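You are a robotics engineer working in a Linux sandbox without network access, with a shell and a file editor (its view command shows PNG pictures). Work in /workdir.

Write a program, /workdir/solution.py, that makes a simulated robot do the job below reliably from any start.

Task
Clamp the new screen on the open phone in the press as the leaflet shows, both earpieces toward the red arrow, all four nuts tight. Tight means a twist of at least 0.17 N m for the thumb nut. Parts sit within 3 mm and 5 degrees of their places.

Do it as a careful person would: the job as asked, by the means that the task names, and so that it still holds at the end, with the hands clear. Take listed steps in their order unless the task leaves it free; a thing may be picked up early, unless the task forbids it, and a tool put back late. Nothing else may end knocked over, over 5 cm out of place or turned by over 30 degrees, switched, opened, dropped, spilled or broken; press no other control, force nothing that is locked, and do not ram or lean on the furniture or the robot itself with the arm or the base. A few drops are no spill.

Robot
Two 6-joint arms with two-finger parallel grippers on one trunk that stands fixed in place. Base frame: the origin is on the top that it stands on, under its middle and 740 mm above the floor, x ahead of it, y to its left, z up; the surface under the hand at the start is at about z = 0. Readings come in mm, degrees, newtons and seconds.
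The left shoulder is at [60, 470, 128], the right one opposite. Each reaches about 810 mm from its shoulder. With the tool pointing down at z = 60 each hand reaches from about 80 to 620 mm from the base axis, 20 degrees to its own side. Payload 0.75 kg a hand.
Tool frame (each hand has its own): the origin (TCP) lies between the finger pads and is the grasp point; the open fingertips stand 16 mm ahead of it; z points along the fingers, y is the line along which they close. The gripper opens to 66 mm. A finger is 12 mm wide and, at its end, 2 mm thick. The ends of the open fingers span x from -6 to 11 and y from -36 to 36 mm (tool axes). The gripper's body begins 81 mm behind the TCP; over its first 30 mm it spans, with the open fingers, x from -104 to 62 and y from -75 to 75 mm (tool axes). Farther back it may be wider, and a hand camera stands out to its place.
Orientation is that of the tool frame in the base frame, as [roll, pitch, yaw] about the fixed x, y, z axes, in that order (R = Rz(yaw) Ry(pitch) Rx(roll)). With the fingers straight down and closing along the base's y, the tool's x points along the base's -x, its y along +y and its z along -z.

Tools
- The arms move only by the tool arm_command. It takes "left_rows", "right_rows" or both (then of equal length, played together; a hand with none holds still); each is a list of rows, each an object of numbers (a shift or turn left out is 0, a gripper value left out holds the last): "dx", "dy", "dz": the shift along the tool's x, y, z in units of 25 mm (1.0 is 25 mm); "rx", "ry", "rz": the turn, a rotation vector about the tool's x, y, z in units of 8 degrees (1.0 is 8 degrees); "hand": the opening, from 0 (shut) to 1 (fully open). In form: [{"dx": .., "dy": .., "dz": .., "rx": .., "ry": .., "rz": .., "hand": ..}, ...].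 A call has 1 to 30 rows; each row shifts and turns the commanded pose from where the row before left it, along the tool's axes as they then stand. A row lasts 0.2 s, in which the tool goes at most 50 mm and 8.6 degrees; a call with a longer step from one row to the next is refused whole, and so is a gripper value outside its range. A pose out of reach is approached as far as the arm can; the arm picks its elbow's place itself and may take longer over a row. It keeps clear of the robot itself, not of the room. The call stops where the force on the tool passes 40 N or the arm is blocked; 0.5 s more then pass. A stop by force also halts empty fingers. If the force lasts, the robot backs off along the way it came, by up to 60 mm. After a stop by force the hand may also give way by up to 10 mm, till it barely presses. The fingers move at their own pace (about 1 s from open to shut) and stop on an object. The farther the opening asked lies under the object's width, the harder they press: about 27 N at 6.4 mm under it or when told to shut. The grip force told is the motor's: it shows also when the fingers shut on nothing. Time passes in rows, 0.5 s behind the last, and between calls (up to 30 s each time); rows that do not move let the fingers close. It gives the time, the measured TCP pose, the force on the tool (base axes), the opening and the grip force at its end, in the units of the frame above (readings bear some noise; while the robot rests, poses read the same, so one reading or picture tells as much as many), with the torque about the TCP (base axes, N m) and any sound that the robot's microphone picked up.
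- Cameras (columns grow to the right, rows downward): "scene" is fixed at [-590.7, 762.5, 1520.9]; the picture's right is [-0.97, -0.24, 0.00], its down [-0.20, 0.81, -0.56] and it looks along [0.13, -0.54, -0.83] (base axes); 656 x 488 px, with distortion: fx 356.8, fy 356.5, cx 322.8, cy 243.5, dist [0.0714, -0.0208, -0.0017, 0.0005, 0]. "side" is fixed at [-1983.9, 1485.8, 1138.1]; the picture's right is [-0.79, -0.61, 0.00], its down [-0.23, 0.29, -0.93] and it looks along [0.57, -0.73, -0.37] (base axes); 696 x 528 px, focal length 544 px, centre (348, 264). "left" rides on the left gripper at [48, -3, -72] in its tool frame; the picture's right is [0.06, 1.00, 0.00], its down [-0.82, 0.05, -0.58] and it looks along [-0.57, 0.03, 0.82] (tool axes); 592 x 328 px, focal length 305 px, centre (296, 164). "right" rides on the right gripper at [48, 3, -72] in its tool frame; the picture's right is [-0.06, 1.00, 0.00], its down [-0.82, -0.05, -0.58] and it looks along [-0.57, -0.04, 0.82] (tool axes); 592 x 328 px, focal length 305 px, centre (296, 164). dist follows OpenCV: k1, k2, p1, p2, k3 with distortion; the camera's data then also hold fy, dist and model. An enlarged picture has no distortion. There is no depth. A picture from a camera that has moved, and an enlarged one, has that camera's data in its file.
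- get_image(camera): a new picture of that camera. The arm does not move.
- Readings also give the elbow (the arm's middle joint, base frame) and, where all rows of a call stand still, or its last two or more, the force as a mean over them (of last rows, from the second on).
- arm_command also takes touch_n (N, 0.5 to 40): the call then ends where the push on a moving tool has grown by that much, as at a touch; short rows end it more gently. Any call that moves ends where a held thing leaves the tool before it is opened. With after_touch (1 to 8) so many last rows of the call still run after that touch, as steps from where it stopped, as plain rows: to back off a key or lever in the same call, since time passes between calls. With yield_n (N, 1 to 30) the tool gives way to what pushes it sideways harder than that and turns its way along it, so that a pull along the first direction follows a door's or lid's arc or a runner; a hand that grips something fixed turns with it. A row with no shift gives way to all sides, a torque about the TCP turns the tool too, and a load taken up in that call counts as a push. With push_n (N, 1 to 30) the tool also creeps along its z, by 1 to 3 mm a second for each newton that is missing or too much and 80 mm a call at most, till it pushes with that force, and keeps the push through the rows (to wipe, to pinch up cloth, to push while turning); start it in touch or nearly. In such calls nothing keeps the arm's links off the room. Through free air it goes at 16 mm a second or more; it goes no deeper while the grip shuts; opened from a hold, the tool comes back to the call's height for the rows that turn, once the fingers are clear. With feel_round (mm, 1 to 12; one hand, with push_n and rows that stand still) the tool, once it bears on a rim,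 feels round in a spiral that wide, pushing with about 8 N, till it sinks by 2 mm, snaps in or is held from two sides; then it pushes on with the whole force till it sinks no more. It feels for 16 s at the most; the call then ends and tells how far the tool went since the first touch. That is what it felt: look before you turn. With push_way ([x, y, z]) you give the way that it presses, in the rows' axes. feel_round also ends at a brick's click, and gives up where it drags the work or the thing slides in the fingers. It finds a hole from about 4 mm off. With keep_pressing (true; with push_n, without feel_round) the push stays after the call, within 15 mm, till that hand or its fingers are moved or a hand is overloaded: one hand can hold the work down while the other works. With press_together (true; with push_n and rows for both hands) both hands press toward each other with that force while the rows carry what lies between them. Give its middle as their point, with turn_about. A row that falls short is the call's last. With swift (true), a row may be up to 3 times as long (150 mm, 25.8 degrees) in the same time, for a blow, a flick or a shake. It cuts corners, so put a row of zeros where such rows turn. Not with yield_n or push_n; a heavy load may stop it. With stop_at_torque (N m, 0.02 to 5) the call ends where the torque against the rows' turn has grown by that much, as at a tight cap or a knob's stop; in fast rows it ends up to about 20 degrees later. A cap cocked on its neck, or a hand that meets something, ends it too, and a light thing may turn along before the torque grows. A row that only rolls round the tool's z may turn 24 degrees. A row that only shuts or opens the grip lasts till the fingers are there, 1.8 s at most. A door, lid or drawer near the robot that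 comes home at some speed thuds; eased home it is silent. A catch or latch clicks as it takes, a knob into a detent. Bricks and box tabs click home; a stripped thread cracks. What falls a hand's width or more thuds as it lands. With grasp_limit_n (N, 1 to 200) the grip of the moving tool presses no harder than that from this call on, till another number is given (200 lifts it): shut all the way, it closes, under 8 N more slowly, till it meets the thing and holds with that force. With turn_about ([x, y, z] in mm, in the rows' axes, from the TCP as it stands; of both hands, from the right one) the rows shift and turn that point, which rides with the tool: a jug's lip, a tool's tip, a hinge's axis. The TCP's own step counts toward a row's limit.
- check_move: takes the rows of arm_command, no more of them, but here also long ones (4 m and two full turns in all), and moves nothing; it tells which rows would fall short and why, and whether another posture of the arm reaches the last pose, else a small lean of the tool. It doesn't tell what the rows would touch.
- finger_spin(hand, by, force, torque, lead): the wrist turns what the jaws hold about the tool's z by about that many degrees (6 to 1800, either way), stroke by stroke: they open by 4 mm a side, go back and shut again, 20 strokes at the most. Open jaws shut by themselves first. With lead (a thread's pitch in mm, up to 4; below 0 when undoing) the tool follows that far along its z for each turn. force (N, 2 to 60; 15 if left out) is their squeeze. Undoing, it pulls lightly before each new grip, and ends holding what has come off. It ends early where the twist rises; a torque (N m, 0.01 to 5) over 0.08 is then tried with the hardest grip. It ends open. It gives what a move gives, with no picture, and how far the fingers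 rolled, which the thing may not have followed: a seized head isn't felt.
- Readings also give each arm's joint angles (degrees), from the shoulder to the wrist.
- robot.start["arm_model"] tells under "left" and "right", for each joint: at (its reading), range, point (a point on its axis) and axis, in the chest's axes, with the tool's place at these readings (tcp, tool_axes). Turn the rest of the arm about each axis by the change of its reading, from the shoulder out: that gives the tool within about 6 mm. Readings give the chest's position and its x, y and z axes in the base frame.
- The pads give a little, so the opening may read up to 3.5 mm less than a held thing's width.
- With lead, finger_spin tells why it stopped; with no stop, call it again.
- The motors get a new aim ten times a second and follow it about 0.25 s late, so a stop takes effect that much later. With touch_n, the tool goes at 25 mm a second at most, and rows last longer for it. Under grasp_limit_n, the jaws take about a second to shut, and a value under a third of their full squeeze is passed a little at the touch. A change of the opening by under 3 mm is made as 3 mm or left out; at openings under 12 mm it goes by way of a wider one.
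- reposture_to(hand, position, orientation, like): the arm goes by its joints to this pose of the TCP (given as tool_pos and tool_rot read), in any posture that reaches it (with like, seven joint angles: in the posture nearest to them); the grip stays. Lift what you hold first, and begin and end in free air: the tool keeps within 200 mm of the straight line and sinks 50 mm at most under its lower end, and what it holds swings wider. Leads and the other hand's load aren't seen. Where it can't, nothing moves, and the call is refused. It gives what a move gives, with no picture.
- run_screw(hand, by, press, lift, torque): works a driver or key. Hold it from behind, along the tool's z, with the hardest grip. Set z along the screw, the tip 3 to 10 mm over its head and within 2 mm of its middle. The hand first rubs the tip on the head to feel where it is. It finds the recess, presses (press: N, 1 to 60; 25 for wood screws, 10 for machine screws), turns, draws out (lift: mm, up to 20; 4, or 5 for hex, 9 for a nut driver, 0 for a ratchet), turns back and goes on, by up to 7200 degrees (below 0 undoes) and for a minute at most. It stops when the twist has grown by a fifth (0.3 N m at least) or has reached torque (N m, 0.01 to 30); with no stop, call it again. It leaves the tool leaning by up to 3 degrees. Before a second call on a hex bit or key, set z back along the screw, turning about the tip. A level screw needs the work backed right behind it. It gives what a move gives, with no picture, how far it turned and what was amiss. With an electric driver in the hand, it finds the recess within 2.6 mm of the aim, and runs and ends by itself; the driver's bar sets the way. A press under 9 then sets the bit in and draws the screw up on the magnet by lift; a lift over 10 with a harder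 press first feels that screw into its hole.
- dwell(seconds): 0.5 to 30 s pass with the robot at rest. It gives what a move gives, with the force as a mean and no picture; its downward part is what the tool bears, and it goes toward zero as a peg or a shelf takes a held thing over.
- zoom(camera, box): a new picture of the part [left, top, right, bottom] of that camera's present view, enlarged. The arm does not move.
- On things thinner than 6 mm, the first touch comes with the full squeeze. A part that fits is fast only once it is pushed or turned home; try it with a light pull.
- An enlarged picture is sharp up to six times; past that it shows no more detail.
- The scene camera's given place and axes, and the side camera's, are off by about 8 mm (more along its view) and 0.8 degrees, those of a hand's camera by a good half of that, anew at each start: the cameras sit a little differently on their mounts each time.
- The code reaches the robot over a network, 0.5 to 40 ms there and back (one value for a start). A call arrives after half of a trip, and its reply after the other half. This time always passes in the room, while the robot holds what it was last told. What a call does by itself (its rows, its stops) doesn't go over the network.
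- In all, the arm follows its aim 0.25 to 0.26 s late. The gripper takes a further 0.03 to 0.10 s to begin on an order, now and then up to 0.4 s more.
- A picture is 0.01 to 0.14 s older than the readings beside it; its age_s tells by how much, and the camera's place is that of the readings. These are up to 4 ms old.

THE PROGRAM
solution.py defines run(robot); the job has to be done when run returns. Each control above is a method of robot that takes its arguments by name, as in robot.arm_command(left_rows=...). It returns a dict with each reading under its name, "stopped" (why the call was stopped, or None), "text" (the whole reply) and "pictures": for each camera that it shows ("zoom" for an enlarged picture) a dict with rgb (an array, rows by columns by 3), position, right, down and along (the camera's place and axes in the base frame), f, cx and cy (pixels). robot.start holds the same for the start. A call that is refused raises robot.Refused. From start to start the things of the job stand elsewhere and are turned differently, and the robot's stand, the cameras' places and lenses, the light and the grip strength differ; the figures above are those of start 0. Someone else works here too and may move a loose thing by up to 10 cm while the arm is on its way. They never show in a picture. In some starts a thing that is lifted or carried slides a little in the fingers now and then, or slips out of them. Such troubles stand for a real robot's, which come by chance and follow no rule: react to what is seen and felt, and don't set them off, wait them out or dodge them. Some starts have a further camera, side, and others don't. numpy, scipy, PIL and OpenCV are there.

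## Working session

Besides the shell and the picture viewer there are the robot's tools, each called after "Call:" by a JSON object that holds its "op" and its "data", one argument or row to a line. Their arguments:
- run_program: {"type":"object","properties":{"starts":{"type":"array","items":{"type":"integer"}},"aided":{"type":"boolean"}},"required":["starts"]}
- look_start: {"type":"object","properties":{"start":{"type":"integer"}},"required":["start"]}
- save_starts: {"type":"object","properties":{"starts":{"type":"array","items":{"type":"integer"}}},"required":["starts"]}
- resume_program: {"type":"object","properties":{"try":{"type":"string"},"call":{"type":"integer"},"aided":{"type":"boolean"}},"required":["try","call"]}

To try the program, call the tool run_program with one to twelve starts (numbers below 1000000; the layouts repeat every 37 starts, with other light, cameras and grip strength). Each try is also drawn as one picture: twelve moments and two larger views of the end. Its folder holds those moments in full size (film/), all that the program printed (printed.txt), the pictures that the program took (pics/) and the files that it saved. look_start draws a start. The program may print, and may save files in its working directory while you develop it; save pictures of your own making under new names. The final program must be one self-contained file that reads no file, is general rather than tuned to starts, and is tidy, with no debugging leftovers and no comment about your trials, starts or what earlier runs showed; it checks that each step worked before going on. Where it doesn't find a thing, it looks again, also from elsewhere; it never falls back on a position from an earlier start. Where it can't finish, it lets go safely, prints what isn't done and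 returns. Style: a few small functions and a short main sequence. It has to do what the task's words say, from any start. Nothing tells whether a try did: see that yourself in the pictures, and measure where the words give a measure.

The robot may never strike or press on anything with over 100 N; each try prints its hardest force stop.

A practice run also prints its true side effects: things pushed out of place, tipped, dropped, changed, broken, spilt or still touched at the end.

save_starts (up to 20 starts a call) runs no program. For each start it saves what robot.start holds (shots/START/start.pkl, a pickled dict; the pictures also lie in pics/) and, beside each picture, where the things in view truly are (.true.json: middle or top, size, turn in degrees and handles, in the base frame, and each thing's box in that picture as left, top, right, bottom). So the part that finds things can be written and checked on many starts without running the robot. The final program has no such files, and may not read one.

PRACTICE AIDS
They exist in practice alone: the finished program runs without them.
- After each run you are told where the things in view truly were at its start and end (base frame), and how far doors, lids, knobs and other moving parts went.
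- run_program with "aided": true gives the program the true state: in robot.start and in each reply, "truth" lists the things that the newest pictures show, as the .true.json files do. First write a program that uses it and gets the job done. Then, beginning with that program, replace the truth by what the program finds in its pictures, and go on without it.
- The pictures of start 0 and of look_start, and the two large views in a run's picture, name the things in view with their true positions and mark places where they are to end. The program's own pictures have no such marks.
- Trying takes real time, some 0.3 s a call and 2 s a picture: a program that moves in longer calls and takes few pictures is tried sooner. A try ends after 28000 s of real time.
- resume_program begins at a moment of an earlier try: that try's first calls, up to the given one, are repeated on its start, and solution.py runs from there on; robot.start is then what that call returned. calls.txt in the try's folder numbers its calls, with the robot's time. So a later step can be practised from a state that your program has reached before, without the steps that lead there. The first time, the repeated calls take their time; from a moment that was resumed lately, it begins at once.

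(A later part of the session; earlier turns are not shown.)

```bash
cd /workdir/dev; wc -l src/*.py; cat build.sh; cat src/00* src/10_geometry.py src/11_debug.py src/15_shapes.py src/16_parts.py
```

```text
  115 src/10_geometry.py
   12 src/11_debug.py
   71 src/15_shapes.py
   72 src/16_parts.py
  147 src/20_edges.py
  215 src/30_arm.py
   79 src/40_calibrate.py
   86 src/50_world.py
   53 src/55_search.py
  134 src/60_bench.py
   98 src/65_stock.py
   72 src/66_survey.py
  158 src/70_handling.py
   89 src/75_nuts.py
  134 src/80_job.py
 1535 total
#!/bin/bash
# usage: build.sh [experiment.py]
cd /workdir/dev; cat src/*.py $1 > ../solution.py; python3 -m py_compile ../solution.py && wc -l ../solution.py
"""Clamp a new screen on an open phone in the screen press.

Units are mm and degrees; a pose is a 4 x 4 matrix.  The pose of a thing is
that of the middle of its top face, with x along its length and z up.
"""
import collections
import contextlib
import functools
import itertools

import cv2
import numpy as np
from scipy.ndimage import gaussian_filter1d
from scipy.optimize import least_squares
from scipy.spatial.transform import Rotation

inv = np.linalg.inv
norm = np.linalg.norm


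class Trouble(Exception):
    """A step did not work out."""


# ---------------------------------------------------------------- geometry

def pose(xyz=(0, 0, 0), turn=(0, 0, 0)):
    """The pose with this position and this rotation vector."""
    result = np.eye(4)
    result[:3, :3] = cv2.Rodrigues(np.radians(np.asarray(turn, float)))[0]
    result[:3, 3] = xyz
    return result


def flat(x=0, y=0, z=0, yaw=0):
    return pose((x, y, z), (0, 0, yaw))


def twist(frame):
    """Position and rotation vector of a pose, as six numbers."""
    return np.r_[frame[:3, 3], Rotation.from_matrix(frame[:3, :3]).as_rotvec(degrees=True)]


def apply(frame, points):
    return points @ frame[:3, :3].T + frame[:3, 3]


def raised(frame, height):
    return flat(z=height) @ frame


def yaw_of(frame):
    return np.degrees(np.arctan2(frame[1, 0], frame[0, 0]))


def lean_of(frame):
    return np.degrees(np.arccos(np.clip(frame[2, 2], -1, 1)))


def apart(a, b):
    """Horizontal distance between two poses."""
    return norm(a[:2, 3] - b[:2, 3])


def unit(vectors):
    return vectors / (norm(vectors, axis=-1, keepdims=True) + 1e-12)


def about(axis, degrees):
    """Rotation matrices about one coordinate axis, for any array of angles."""
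    angle = np.radians(degrees)
    i, j = (axis + 1) % 3, (axis + 2) % 3
    result = np.zeros(np.shape(angle) + (3, 3))
    result[..., axis, axis] = 1
    result[..., i, i] = result[..., j, j] = np.cos(angle)
    result[..., j, i] = np.sin(angle)
    result[..., i, j] = -np.sin(angle)
    return result


class Linkage:
    """Forward and inverse kinematics of one arm; both take arrays of cases."""

    def __init__(self, model, chest):
        shoulder, elbow, wrist = np.array(model['point'])[[1, 3, 5]]
        rise = elbow - shoulder
        self.shoulder = shoulder + chest
        self.upper, self.fore, self.hand = norm(rise), norm(wrist - elbow), norm(model['tcp'] - wrist)
        ahead = rise[:2] @ unit((wrist - shoulder)[:2])
        self.crank = np.degrees(np.arctan2(ahead, rise[2])) - model['at'][1]
        self.limits = np.delete(model['range'], 2, 0).T

    def forward(self, q):
        waist = about(2, q[..., 0])
        upper = waist @ about(1, q[..., 1] + self.crank)
        fore = waist @ about(1, q[..., 1] + q[..., 2] - 90)
        tool = fore @ about(0, q[..., 3]) @ about(1, q[..., 4]) @ about(0, q[..., 5]) @ about(1, 90)
        result = np.zeros(q.shape[:-1] + (4, 4))
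        result[..., :3, :3], result[..., 3, 3] = tool, 1
        result[..., :3, 3] = (self.shoulder + self.upper * upper[..., 2]
                              + self.fore * fore[..., 0] + self.hand * tool[..., 2])
        return result

    def inverse(self, tool):
        x, y, z = np.moveaxis(tool[..., :3, 3] - self.hand * tool[..., :3, 2] - self.shoulder, -1, 0)
        cosine = (x * x + y * y + z * z - self.upper ** 2 - self.fore ** 2) / (2 * self.upper * self.fore)
        bend = np.arccos(np.clip(cosine, -1, 1))
        slope = (np.arctan2(np.hypot(x, y), z)
                 - np.arctan2(self.fore * np.sin(bend), self.upper + self.fore * np.cos(bend)))
        waist = np.arctan2(y, x)
        fore = about(2, np.degrees(waist)) @ about(1, np.degrees(slope + bend) - 90)
        m = fore.swapaxes(-1, -2) @ tool[..., :3, :3] @ about(1, -90)
        q = np.stack([waist, slope, bend, np.arctan2(m[..., 1, 0], -m[..., 2, 0]),
                      np.arccos(np.clip(m[..., 0, 0], -1, 1)), np.arctan2(m[..., 0, 1], m[..., 0, 2])], -1)
        return np.degrees(q) + [0, -self.crank, self.crank, 0, 0, 0]


import pickle, time
_OUT = []
def log(*a):
    if not _OUT: _OUT.append(open('out.txt', 'w')); np.set_printoptions(precision=2, suppress=True, linewidth=220)
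    print(*a, file=_OUT[0], flush=True)
def tail(reply): return ' | '.join(l for l in reply['text'].split('\n') if not l.startswith(('left_', 'right_', 'chest', 'clock')))[:500]
DATA = []
def pack(v): return dict(side=v.arm.side, q=v.q, opening=v.opening, rgb=v.rgb.round().astype(np.uint8), f=v.f, cx=v.centre[0], cy=v.centre[1])
KEEP = {}
def names(things): return [(o.kind.name, o.kind.size, o.kind.radius, o.pose) for o in things]


# ---------------------------------------------------------------- what the things look like
# A shape takes the eye's place in the thing's frame and gives the edges that show from there:
# rows of point, tangent, outward direction and colour step from inside to outside (zero: any).

GAMMA, FAINTEST_EDGE, EDGE_NOISE, SEARCH_REACH = 2.4, 2.5, .8, 60
ANY, DARK = np.zeros(3), np.ones(3) / 3
RED, GREEN, BLUE, YELLOW = np.array([[-1, .5, .5], [.5, -1, .5], [.7, 0, -.7], [-.5, -.5, 1]])
WOOD = np.array([-.7, 0, .7])
UP = np.array([0, 0, 1.])

PRESS_TOP, STUD_HEIGHT, PIN_HEIGHT = 18, 52.4, 32
HOLES = [(y, x) for y in (66.8, -66.8) for x in (14.5, -14.5)]
STUDS = [(y, x) for y in (38.3, -38.3) for x in (32.8, -32.8)]
SCREWS = [(y, x) for y in (90, -90) for x in (50, -50)]
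ARROW = np.array([[80, -16, 1.5], [96, 0, 1.5], [80, 16, 1.5]])
FINGER_HULL = np.array([[x, y, z] for z, xs, ys in ((17, (-7, 9), (-.5, 3)), (-45, (-36, 28), (-1, 22)))
                        for x in xs for y in ys], float)


def edges(points, tangents, outward, tint):
    return np.hstack(np.broadcast_arrays(points, tangents, outward, tint))


def line(a, b, count, outward=None, tint=ANY):
    a, b = np.array(a, float), np.array(b, float)
    points = a + (np.arange(count)[:, None] + 1) / (count + 1) * (b - a)
    return edges(points, unit(b - a), np.cross(unit(b - a), UP) if outward is None else outward, tint)


def arc(centre, radius, count, tint=ANY, start=0, sweep=360):
    turns = about(2, start + (np.arange(count) + .5) / count * sweep)
    return edges(centre + radius * turns[:, :, 0], turns[:, :, 1], turns[:, :, 0], tint)


def oblong(length, width, radius, pitch, tint=ANY):
    """A rectangle with round corners."""
    parts = []
    for quarter, (a, b) in enumerate([(length / 2, width / 2), (width / 2, length / 2)] * 2):
        turn = about(2, 90 * quarter)
        parts += [line(turn @ [a, radius - b, 0], turn @ [a, b - radius, 0], int(2 * (b - radius) / pitch), tint=tint),
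                  arc(turn @ [a - radius, b - radius, 0], radius, int(radius / pitch + 1), tint, 90 * quarter, 90)]
    return np.vstack(parts)


def facing(rim, eye):
    """Which edges of a top face have their side wall turned to the eye."""
    return ((eye - rim[:, :3]) * rim[:, 6:9]).sum(1) > 0


def lowered(rim, depth):
    return rim - np.eye(12)[2] * depth


PRESS_RIM = oblong(200, 120, 6.5, 4, DARK)
PRESS_MARKS = np.vstack([arc((*at, 0), 5.6, 14, DARK) for at in HOLES]
                        + [arc((*at, 1.1), 2.7, 8, -DARK) for at in SCREWS]
                        + [line(ARROW[i - 1], ARROW[i], 8, tint=RED) for i in range(3)])


def press_shape(eye):
    return np.vstack([PRESS_RIM[~facing(PRESS_RIM, eye)], PRESS_MARKS])


def finger_shape(opening):
    one = np.vstack([line((17.1, 12.2, -20), (9.7, -.4, 14), 14, [1, 0, 0], DARK),
                     line((7.5, 0, 16.4), (-1.8, 0, 16.4), 10, [0, -1, 0], DARK),
                     line((-1.8, 0, 16.4), (-9.8, 0, -30), 20, [0, -1, 0], DARK)]) + np.eye(12)[1] * opening / 2
    both = np.vstack([one, one * np.r_[[1, -1, 1] * 3, 1, 1, 1]])
    return lambda eye: both


def prism(rim, height):
    """The outline of a convex prism under a rim."""
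    up = np.eye(12)[8]
    return lambda eye: np.vstack([rim[facing(rim, eye) != (eye[2] > 0)] + up,
                                  lowered(rim[facing(rim, eye) != (eye[2] < -height)], height) - up])


def flanks(eye, radius, top, bottom, count, tint):
    """The two lines along which a cylinder's wall turns out of sight."""
    angle = np.degrees(np.arctan2(eye[1], eye[0]) + np.arccos(min(radius / norm(eye[:2]), 1)) * np.array([1, -1]))
    return np.vstack([line(radius * out + top * UP, radius * out + bottom * UP, count, out, tint)
                      for out in about(2, angle)[:, :, 0]])


def placed(shape, frame):
    """A shape as it stands in another frame."""
    def there(eye):
        points, tangents, outward, tints = np.split(shape(apply(inv(frame), eye)), 4, 1)
        return edges(apply(frame, points), tangents @ frame[:3, :3].T, outward @ frame[:3, :3].T, tints)
    return there


def patch(left, right, near, far, tint, pitch=4):
    """A rectangle printed on a top face."""
    return oblong(right - left, far - near, .5, pitch, tint) + np.r_[(left + right) / 2, (near + far) / 2, np.zeros(10)]


def face(*parts):
    """A shape that looks the same from everywhere above it."""
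    rows = np.vstack(parts)
    return lambda eye: rows


def slab_shape(tint, width=57.4, marks=()):
    return face(oblong(121.5, width, 7, 3, tint), *marks)


PHONE_MARKS = [lowered(mark, -.2) for mark in (patch(-43.6, 22.9, -22.5, 8.3, -DARK), patch(48.7, 53.9, -10.2, 10.2, -DARK, 2),
                                               patch(-57.4, 57.4, -25.7, 25.7, DARK))]
SCREEN_MARKS = [patch(-54.5, 44.1, -25.5, 25.5, DARK, 3), patch(49.8, 53.4, -10.3, 10.3, DARK, 2)]
BAR_TOP = face(oblong(89.6, 17.6, 2, 2, YELLOW), *[arc((x, 0, 0), 4, 14, DARK) for x in (32.8, -32.8)])
NUT_CORNERS = 12.54 * about(2, np.arange(12) * 30)[:, :, 0]
NUT_HEAD = prism(np.vstack([line(NUT_CORNERS[i - 1], NUT_CORNERS[i], 4, tint=DARK) for i in range(12)]), 10.4)
NUT_BORE, NUT_COLLAR = arc((0, 0, 0), 3.33, 16), arc((0, 0, -14), 7, 24)
PIN_FLAT = arc((0, 0, 0), 3.62, 16)


def nut_shape(eye):
    parts = [NUT_HEAD(eye)]
    slope = (eye[2] + 7) / norm(eye)
    if slope > .3:
        parts.append(NUT_BORE)
    if slope < -.3:
        parts += [NUT_COLLAR, lowered(NUT_BORE, 14)]
    if abs(slope) < .6:
        parts.append(flanks(eye, 12.3, 0, -10.4, 6, DARK))
    if abs(slope) <= .3:
        parts += [NUT_COLLAR[facing(NUT_COLLAR, eye) != (slope < 0)], flanks(eye, 7, -11.5, -14, 2, ANY)]
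    return np.vstack(parts)


def pin_shape(length):
    """A pin that shows this far down from its top."""
    body = prism(arc((0, 0, 0), 5, 24), length - 2.2)
    return lambda eye: np.vstack([lowered(body(eye + 2.2 * UP), 2.2), PIN_FLAT,
                                  flanks(eye, 5, -2.2, -length, 14, ANY)])


LEAFLET_FOOT = face(line((-210, 0, 0), (210, 0, 0), 28, tint=-DARK),
                    line((210, 0, 0), (210, 30, 0), 12, tint=-DARK), line((-210, 30, 0), (-210, 0, 0), 12, tint=-DARK))cat: 'src/00*': No such file or directory
```

```bash
cd /workdir/dev; cat src/20_edges.py src/30_arm.py src/40_calibrate.py
```

```text
# ---------------------------------------------------------------- fitting shapes to pictures

class View:
    """A picture of a hand camera, with the readings that it was taken at."""

    def __init__(self, arm, picture, scale=1):
        self.arm, self.q, self.opening, scale = arm, arm.q, arm.opening, min(scale, 1)
        self.rgb = cv2.resize(picture['rgb'].astype(np.float32), None, fx=scale, fy=scale, interpolation=cv2.INTER_AREA)
        self.f, self.centre = scale * picture['f'], scale * np.array([picture['cx'], picture['cy']])
        self.blockers = []  # things that may stand in front of what is looked for
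        self.size = np.array(self.rgb.shape[1::-1])
        self.place()

    def place(self):
        """Set the camera's pose by the arm's present calibration, and mask the fingers."""
        self.tool = self.arm.tool_at(self.q)
        self.pose = self.tool @ self.arm.mount
        self.free = np.ones(self.rgb.shape[:2], np.uint8)
        for side in (1, -1):
            self.hide(apply(self.tool, (FINGER_HULL + [0, self.opening / 2, 0]) * [1, side, 1]))

    def hide(self, points):
        """Mask the convex body that these points span."""
        hull = cv2.convexHull(self.project(points).round().astype(np.int32))
        cv2.fillConvexPoly(self.free, hull, 0)
        cv2.polylines(self.free, [hull], True, 0, 5)

    def project(self, points):
        local = (points - self.pose[:3, 3]) @ self.pose[:3, :3]
        return local[..., :2] / np.maximum(local[..., 2:], 5) * self.f + self.centre

    def shows(self, pixels):
        at = np.clip(pixels, 3, self.size - 4)
        return (at == pixels).all(-1) & (self.free[at[..., 1].astype(int), at[..., 0].astype(int)] > 0)


def sample(image, pixels):
    grid = (pixels - .5).astype(np.float32)
    return cv2.remap(image, grid[..., 0], grid[..., 1], cv2.INTER_LINEAR, borderMode=cv2.BORDER_REPLICATE)


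def outline_in(view, shape, frame):
    """Where a shape's edges should show: points, pixels, outward normals and colour steps."""
    points, tangents, outward, tints = np.split(shape(apply(inv(frame), view.pose[:3, 3])), 4, 1)
    pixels, ahead, outside = (view.project(apply(frame, points + .1 * d)) for d in (0, tangents, outward))
    normals = unit(ahead - pixels)[:, ::-1] * [1, -1]
    normals *= np.sign(((outside - pixels) * normals).sum(1, keepdims=True))
    seen = view.shows(pixels)
    if view.blockers:
        places = apply(frame, points)
        rays = places + np.arange(2, 70, 2.5)[:, None, None] * unit(view.pose[:3, 3] - places)
        seen &= np.min([thing.distance(rays) for thing in view.blockers], axis=(0, 1)) > .8
    return points[seen], pixels[seen], normals[seen], tints[seen]


def edge_strength(view, pixels, normals, tints, reach):
    """Colour profiles across the expected edges, and how well each step in them matches."""
    steps = np.arange(-reach, reach + .01, .5)
    across = pixels[:, None] + steps[:, None] * normals[:, None]
    along = normals[:, None, ::-1] * [1, -1]
    profile = sum(sample(view.rgb, across + k * along) for k in (-1.2, 0, 1.2)) / 3
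    slope = gaussian_filter1d(profile, 1.6, axis=1, order=1, mode='nearest') * 2
    signed = (slope * tints[:, None]).sum(2)
    strength = np.where(tints.any(1, keepdims=True), signed, norm(slope, axis=2) / 1.7)
    return steps, profile, slope, strength / np.sqrt(profile.mean(2) / 100 + .2)


def find_edges(view, pixels, normals, tints, reach):
    """For each expected edge: how far along its normal it lies, and whether one was found."""
    steps, profile, slope, strength = edge_strength(view, pixels, normals, tints, reach + 2)
    peaks = (strength >= np.roll(strength, 1, 1)) & (strength >= np.roll(strength, -1, 1))
    best = (np.sqrt(np.maximum(strength, 0)) * peaks * np.exp(-(steps / reach) ** 2)).argmax(1)
    each = np.arange(len(best))
    light = ((profile / 255) ** GAMMA * slope[each, best][:, None]).sum(2)  # blur is even only in linear light
    rise = gaussian_filter1d(light, 1.6, axis=1, order=1, mode='nearest')
    top = np.where(abs(np.arange(len(steps)) - best[:, None]) <= 2, rise, -np.inf).argmax(1).clip(1, len(steps) - 2)
    a, b, c = (rise[each, top + k] for k in (-1, 0, 1))
    shift = steps[top] + .5 * np.clip(.5 * (a - c) / np.minimum(a - 2 * b + c, -1e-9), -1, 1)
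    return shift, strength[each, best] > FAINTEST_EDGE


def pixel_slopes(view, frame, points, pixels, normals):
    """How far each edge moves in the picture per mm or degree that its shape moves."""
    nudged = [view.project(apply(frame @ pose(d[:3], d[3:]), points)) for d in np.eye(6) * .01]
    return ((np.array(nudged) - pixels) * normals).sum(2).T * 100


class Fit:
    """A shape's pose fitted to its edges in some views.

    doubt is the spread of the guess along and about the shape's own axes;
    match is the share of the edges that were found where they belong, worst that share in the poorest view.
    """

    def __init__(self, shape, guess, views, doubt, reaches=(6, 4, 2.5, 2), search=True):
        self.shape, self.views, self.pose, self.match, self.worst, self.count = shape, views, guess, 0, 0, 0
        self.information = prior = np.diag(1 / np.asarray(doubt, float) ** 2)
        if search:
            self.search(np.asarray(doubt))
        for reach in reaches:
            parts = [self.equations(view, reach) for view in views]
            rows = np.vstack(parts)
            if len(rows) < 12:
                return
            slopes, shifts, found = rows[:, :6], rows[:, 6], rows[:, 7]
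            moved, step = twist(inv(guess) @ self.pose), np.zeros(6)
            for width in reach * np.array([.7, .5, .35, .25, .2]):
                weights = found / (1 + ((shifts - slopes @ step) / width) ** 2) ** 2 / (EDGE_NOISE * reach / 2) ** 2
                self.information = slopes.T @ (slopes * weights[:, None]) + prior
                step = np.linalg.solve(self.information, slopes.T @ (weights * shifts) - prior @ moved)
            self.pose = self.pose @ pose(step[:3], step[3:])
        hits = [part[:, 7] * (abs(part[:, 6] - part[:, :6] @ step) < .9) for part in parts if len(part)]
        self.count, self.worst = sum(map(np.sum, hits)), min(map(np.mean, hits))
        self.match = self.count / len(rows)

    def equations(self, view, reach):
        points, pixels, normals, tints = outline_in(view, self.shape, self.pose)
        if not len(points):
            return np.zeros((0, 8))
        return np.c_[(pixel_slopes(view, self.pose, points, pixels, normals), *find_edges(view, pixels, normals, tints, reach))]

    def search(self, doubt):
        """Move to where the shape lies on the strongest edges, out of ever closer clouds of poses."""
        slopes, strengths = [], []
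        for view in self.views:
            points, pixels, normals, tints = outline_in(view, self.shape, self.pose)
            if len(points):
                slopes.append(pixel_slopes(view, self.pose, points, pixels, normals))
                strengths.append(edge_strength(view, pixels, normals, tints, SEARCH_REACH)[3])
        if not slopes:
            return
        slopes, strengths = np.vstack(slopes), np.clip(np.vstack(strengths), 0, 3 * FAINTEST_EDGE)
        cloud = np.random.default_rng(0).normal(size=(6000, 6)) * doubt
        moves = np.vstack([np.zeros(6), cloud])
        for blur, closer in ((5, .3), (3, .1), (2, .04), (1.5, 0)):
            at = np.clip(2 * (moves @ slopes.T + SEARCH_REACH) + .5, 0, 4 * SEARCH_REACH).astype(int)
            score = gaussian_filter1d(strengths, blur, axis=1)[np.arange(len(slopes)), at].mean(1)
            best = moves[np.argsort(.04 * ((moves / doubt) ** 2).sum(1) - score)[:30]]
            moves = np.vstack([best, np.repeat(best, 80, 0) + closer * cloud[:80 * len(best)]])
        self.pose = self.pose @ pose(best[0, :3], best[0, 3:])

    @property
    def merit(self):
        """The match, less where it rests on few edges."""
        return self.match * self.count / (self.count + 6)


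# ---------------------------------------------------------------- moving an arm

DOWN = pose(turn=(0, 180, 0))
FULL_OPENING, STRAIGHTEST_ELBOW = 66, 27
DESCENT = np.array([1, 1, 1, 1, -1, 1])  # the side from which each joint runs up to an exact pose
RUN_UP = DESCENT * [.45, .6, .6, .6, .6, .8]
FINEST_SCALE = 4.5  # pixels per mm


def tool_pose(readings, side):
    turn = Rotation.from_euler('xyz', readings[side + '_tool_rot'], degrees=True)
    return pose(readings[side + '_tool_pos'], turn.as_rotvec(degrees=True))


def camera_pose(picture):
    turn = Rotation.from_matrix(np.transpose([picture['right'], picture['down'], picture['along']]))
    return pose(picture['position'], turn.as_rotvec(degrees=True))


class Arm:
    """One arm.  Poses are true ones; q (measured) and aim (commanded) are the motors' angles."""

    def __init__(self, robot, side):
        start = robot.start
        self.robot, self.side = robot, side
        self.links = Linkage(start['arm_model'][side], np.array(start['chest position']))
        self.stated_mount = inv(tool_pose(start, side)) @ camera_pose(start['pictures'][side])
        self.mount, self.offsets, self.base = self.stated_mount, np.zeros(6), np.eye(4)
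        self.read(start)
        self.aim = self.q
        self.bias = np.zeros(6)  # what the aim needs on top of sag and friction, as learned on the way
        self.load = self.hold = None  # the thing in the hand, and its pose in the tool's frame

    def read(self, reply):
        self.reply = reply
        self.q = self.links.inverse(tool_pose(reply, self.side))
        self.opening = reply[self.side + '_opening']

    def heed(self, reply):
        """Take in the reply to a move; False if the move was cut short."""
        self.read(reply)
        if reply['stopped']:
            self.aim = self.q
            log('STOP', reply['stopped'][:90], self.tool[:3, 3], reply['clock'])
            if self.load and 'left the tool' in reply['stopped']:
                raise Trouble('the %s slipped out of the fingers' % self.load.kind.name)
        if 'sound' in reply['text'].lower(): log('SOUND', [l for l in reply['text'].split('\n') if 'sound' in l.lower()])
        return not reply['stopped'] and 'short' not in reply['text']

    def tool_at(self, q):
        return self.base @ self.links.forward(q + self.offsets)

    def joints_for(self, tool):
        return self.links.inverse(inv(self.base) @ tool) - self.offsets

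    @property
    def tool(self):
        return self.tool_at(self.q)

    def reaches(self, tool):
        q = self.joints_for(tool)
        low, high = self.links.limits
        straight = np.minimum(q[..., 2], q[..., 2] + self.offsets[2]) < STRAIGHTEST_ELBOW
        return ((q > low + 8) & (q < high - 8)).all(-1) & ~straight & (q[..., 4] > 15) & (abs(q[..., 3]) < 80)

    def aim_for(self, q, way):
        """The aim that brings the joints to q against their sag and friction, going this way."""
        lever = (2 * self.links.upper * np.sin(np.radians(q[1] + self.links.crank))
                 + 1.3 * self.links.fore * np.sin(np.radians(q[1] + q[2])))
        sag = np.array([0, -.1 - .00175 * lever, -.28, 0, -.1, .1])
        play = np.array([.14, .62 + .00085 * abs(lever), .5, .17, .22, .25])
        return q + sag + way * play

    def jump(self, aim):
        """Set the aim outright.  Over a short way this lands more exactly than rows do."""
        goal = self.links.forward(aim)
        turn = Rotation.from_matrix(goal[:3, :3]).as_euler('xyz', degrees=True)
        try:
            reply = self.robot.reposture_to(hand=self.side, position=goal[:3, 3].tolist(), orientation=turn.tolist(),
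                                            like=list(self.reply[self.side + '_joint angles']))
        except self.robot.Refused as e:
            log('JUMP REFUSED', e)
            reply = self.robot.arm_command(**{self.side + '_rows': self.rows([aim])[:30]})
        self.aim = aim
        self.heed(reply)

    def sync(self):
        """Stay, and make the aim known again after a call that moved it."""
        self.aim = self.q
        self.jump(self.aim_for(self.q, 0))

    def rows(self, aims):
        """The rows that lead through these aims."""
        fine = [self.aim]
        for aim in aims:
            step = twist(inv(self.links.forward(fine[-1])) @ self.links.forward(aim))
            fine += list(np.linspace(fine[-1], aim, 2 + int(max(norm(step[:3]) / 46, norm(step[3:]) / 8.2)))[1:])
        frames, self.aim = self.links.forward(np.array(fine)), fine[-1]
        steps = [twist(inv(a) @ b) / [25, 25, 25, 8, 8, 8] for a, b in zip(frames, frames[1:])]
        return [dict(zip(('dx', 'dy', 'dz', 'rx', 'ry', 'rz'), step.tolist())) for step in steps]

    def play(self, rows, **limits):
        """False if the robot stopped on the way."""
        for first in range(0, len(rows), 30):
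            if not self.heed(self.robot.arm_command(**{self.side + '_rows': rows[first:first + 30]}, **limits)):
                if not self.reply['stopped']: log('SHORT', tail(self.reply))
                self.sync()
                return False
        return True

    def roll(self, degrees, **limits):
        """Turn the last joint alone; False if the robot stopped on the way."""
        count = 1 + int(abs(degrees) / 23.9)
        self.aim = self.aim + degrees * np.eye(6)[5]
        return self.play([dict(rz=float(degrees) / count / 8)] * count, **limits)

    def follow(self, path, opening=None):
        """Take the joints through a list of angles; False if the robot stopped on the way."""
        aims, before, way = [], self.q, np.zeros(6)
        for q in path:
            way = np.where(abs(q - before) > .04, np.sign(q - before), way)
            aims.append(self.aim_for(q, way))
            before = q
        rows = self.rows(aims)
        if opening is not None:
            rows[0]['hand'] = min(opening / FULL_OPENING, 1)
        return self.play(rows)

    def rest(self):
        """Let the arm come to rest where it is, with no joint on the point of slipping."""
        self.follow([self.q])

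    def set_fingers(self, opening):
        self.rest()
        self.play([dict(hand=min(opening / FULL_OPENING, 1))])

    def leaned(self, tool):
        """The pose, leaned outward as far as the arm needs to reach it."""
        axis = np.cross(unit((tool[:3, 3] - self.links.shoulder) * [1, 1, 0]), UP)
        options = np.array([pose(turn=axis * lean) @ tool for lean in range(0, 31, 2)])
        options[:, :3, 3] = tool[:3, 3]
        return options[self.reaches(options).argmax()]

    def course(self, start, goal, pace=40):
        """The joints' angles from pose to pose, by pace mm a row, never lower than the straight way."""
        first, last = self.joints_for(start), self.joints_for(goal)
        count = 1 + int(max(norm(goal[:3, 3] - start[:3, 3]) / pace, abs(last - first).max() / 16))
        frames = self.tool_at(np.linspace(first, last, count + 1)[1:])
        line = np.linspace(start[:3, 3], goal[:3, 3], count + 1)[1:]
        if apart(start, goal) < 80:
            frames[:, :3, 3] = line
        else:
            frames[:, 2, 3] = np.maximum(frames[:, 2, 3], line[:, 2])
        return list(self.joints_for(frames))

    def glide(self, goal, pace=40, opening=None):
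        return self.follow(self.course(self.tool, goal, pace), opening)

    def rise(self, height, pace=3):
        return self.glide(raised(self.tool, height), pace)

    def step(self, tool):
        """Make one exact move down to a pose; returns how far each joint is from there."""
        q = self.joints_for(tool)
        self.jump(self.aim_for(q, DESCENT) + self.bias)
        self.read(self.robot.dwell(seconds=.5))
        return q - self.q

    def learn(self, lag):
        self.bias = np.clip(self.bias + lag, -.7, .7)

    def hover(self, goal, within, point=np.zeros(3)):
        """Come down on a pose in free air, until a point of the tool meets its place."""
        for attempt in range(7):
            self.jump(self.aim_for(self.joints_for(goal) - RUN_UP, -DESCENT))
            lag = self.step(goal)
            miss = apply(goal, point) - apply(self.tool, point)
            log('   hover', miss, 'lag', lag, 'bias', self.bias)
            if norm(miss[:2]) < within * (1 + attempt / 5) and abs(miss[2]) < 1.2:
                return
            self.learn(lag * (.5 if attempt else .9))
        if norm(miss[:2]) > 3 or abs(miss[2]) > 7:
            raise Trouble('the %s hand does not get to its place' % self.side)

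    def sink(self, goal, stride=7):
        """Go straight down to a pose in steps; False if something is in the way."""
        height = self.tool[2, 3] - goal[2, 3]
        for left in np.linspace(height, 0, 2 + int(abs(height) / stride))[1:]:
            lag = self.step(raised(goal, left))
            short = self.tool[2, 3] - goal[2, 3] - left
            log('   sink', round(left, 1), (raised(goal, left) - self.tool)[:3, 3], self.reply[self.side + '_contact_force'])
            if short > 5:
                return False
            if short < 2.2:
                self.learn(lag * [0, .3, .3, 0, .3, 0])
        if short > 2.2:
            self.step(raised(goal, -2.5))
        return self.tool[2, 3] - goal[2, 3] < 2.2

    def picture(self):
        self.rest()
        return View(self, self.robot.get_image(camera=self.side)['pictures'][self.side])

    def close_up(self, points):
        """An enlarged picture that shows these points."""
        self.rest()
        whole = View(self, self.robot.start['pictures'][self.side])
        pixels = np.clip(whole.project(points), 0, whole.size)
        half = whole.size / 2 * np.clip((np.ptp(pixels, axis=0) / whole.size).max(), 1 / 4, 1)
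        middle = np.clip((pixels.min(0) + pixels.max(0)) / 2, half, whole.size - half)
        box = [int(round(edge)) for edge in np.r_[middle - half, middle + half]]
        picture = self.robot.zoom(camera=self.side, box=box)['pictures']['zoom']
        return View(self, picture, FINEST_SCALE * norm(points.mean(0) - whole.pose[:3, 3]) / picture['f'])


# ---------------------------------------------------------------- calibration

def sight(shape, guess, view, doubt):
    """A shape's pose as one view's camera sees it, and the weights for errors against that."""
    rough = Fit(shape, guess, [view], doubt, (9, 6, 4))
    fit = Fit(shape, rough.pose, [view], np.array(doubt) * 3, (4, 2.5, 2), search=False)
    spread = inv(fit.information) + np.diag([.15, .15, .15, .04, .04, .04]) ** 2
    return fit, (view, inv(view.pose) @ fit.pose, np.linalg.cholesky(inv(spread)).T)


def sight_press(view, press):
    """The sighting of the press in a view, or None."""
    fit, sighting = sight(press_shape, press, view, (12, 12, 6, 2.5, 2.5, 3))
    return sighting if fit.match > .75 and fit.count > 70 else None


def sight_fingers(views):
    """The sighting of the open fingers, which stand still while the rest blurs in the views' mean."""
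    first = views[0]
    light = np.mean([(view.rgb / 255) ** GAMMA for view in views], 0)
    mean = View(first.arm, dict(rgb=light ** (1 / GAMMA) * 255, f=first.f, cx=first.centre[0], cy=first.centre[1]))
    mean.free[:] = 1
    fit, sighting = sight(finger_shape(np.mean([view.opening for view in views])), mean.tool, mean, (6, 6, 6, .35, .35, .35))
    return sighting if fit.match > .7 else None


def calibrate(press, sightings, fingers):
    """Fit the arms' joint offsets and camera mounts to their sightings; returns the press's pose."""
    arms = list(sightings)
    doubt = np.r_[30, 30, 10, [1.2, 1.2, 1.2, 4, 4, 4, 5, 5, 5, .5, .5, .5, 1, 1, 1, .5, .5] * len(arms)]

    def adopt(x):
        for arm, part in zip(arms, x[3:].reshape(-1, 17)):
            arm.offsets, arm.mount = part[:6], pose(part[6:9], part[9:12]) @ arm.stated_mount
            arm.base = pose(arm.links.shoulder + part[12:15], (*part[15:], 0)) @ pose(-arm.links.shoulder)
        return flat(*press[:2, 3] + x[:2], PRESS_TOP, yaw_of(press) + x[2])

    def errors(x):
        at, result = adopt(x), [x / doubt]
        for arm in arms:
            views, seen, weights = zip(*sightings[arm])
            misses = inv(arm.tool_at(np.array([view.q for view in views])) @ arm.mount @ np.array(seen)) @ at
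            misses = np.c_[misses[:, :3, 3], Rotation.from_matrix(misses[:, :3, :3]).as_rotvec(degrees=True)]
            result.append((np.array(weights) @ misses[..., None]).ravel())
            if fingers.get(arm):
                result.append(fingers[arm][2] @ twist(inv(arm.mount @ fingers[arm][1])))
        return np.concatenate(result)

    best = least_squares(errors, np.zeros(len(doubt)), x_scale=doubt)
    best = least_squares(errors, best.x, x_scale=doubt, loss='soft_l1', f_scale=2)
    log('calibration', best.x, 'cost', best.cost, len(best.fun))
    return adopt(best.x)


def vantage(arm, point, yaw, pitch, roll, distance):
    """The tool's pose with a point at a distance from the camera, in the free middle of its picture."""
    tool = flat(yaw=yaw) @ DOWN @ pose(turn=(roll, pitch, 0))
    return pose(point - apply(tool @ arm.mount, distance * unit(np.array([0, -.2, 1])))) @ tool


def bearing(arm, point):
    x, y = point[:2] - arm.links.shoulder[:2]
    return np.degrees(np.arctan2(y, x))


def calibration_poses(arm, press, count=9):
    """Poses that look at the press, as unlike each other as the arm can reach."""
    point = press[:3, 3]
    cases = np.array(list(itertools.product(range(-120, 121, 20), (-20, 0, 20), (-18, 0, 18), (175, 230))))
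    poses = np.array([vantage(arm, point, bearing(arm, point) + yaw, *rest) for yaw, *rest in cases])
    x, y, z = poses[:, :3, 3].T
    good = arm.reaches(poses) & arm.reaches(raised(poses, 15)) & (z > 105) & (x < point[0] + 90) & (x > 165)
    cases, poses = cases[good] / [40, 20, 18, 70], poses[good]
    chosen = [norm(cases - [0, 0, 0, 2.5], axis=1).argmin()]
    while len(chosen) < count:
        chosen.append(norm(cases[:, None] - cases[chosen], axis=2).min(1).argmax())
    return poses[sorted(chosen)]
```

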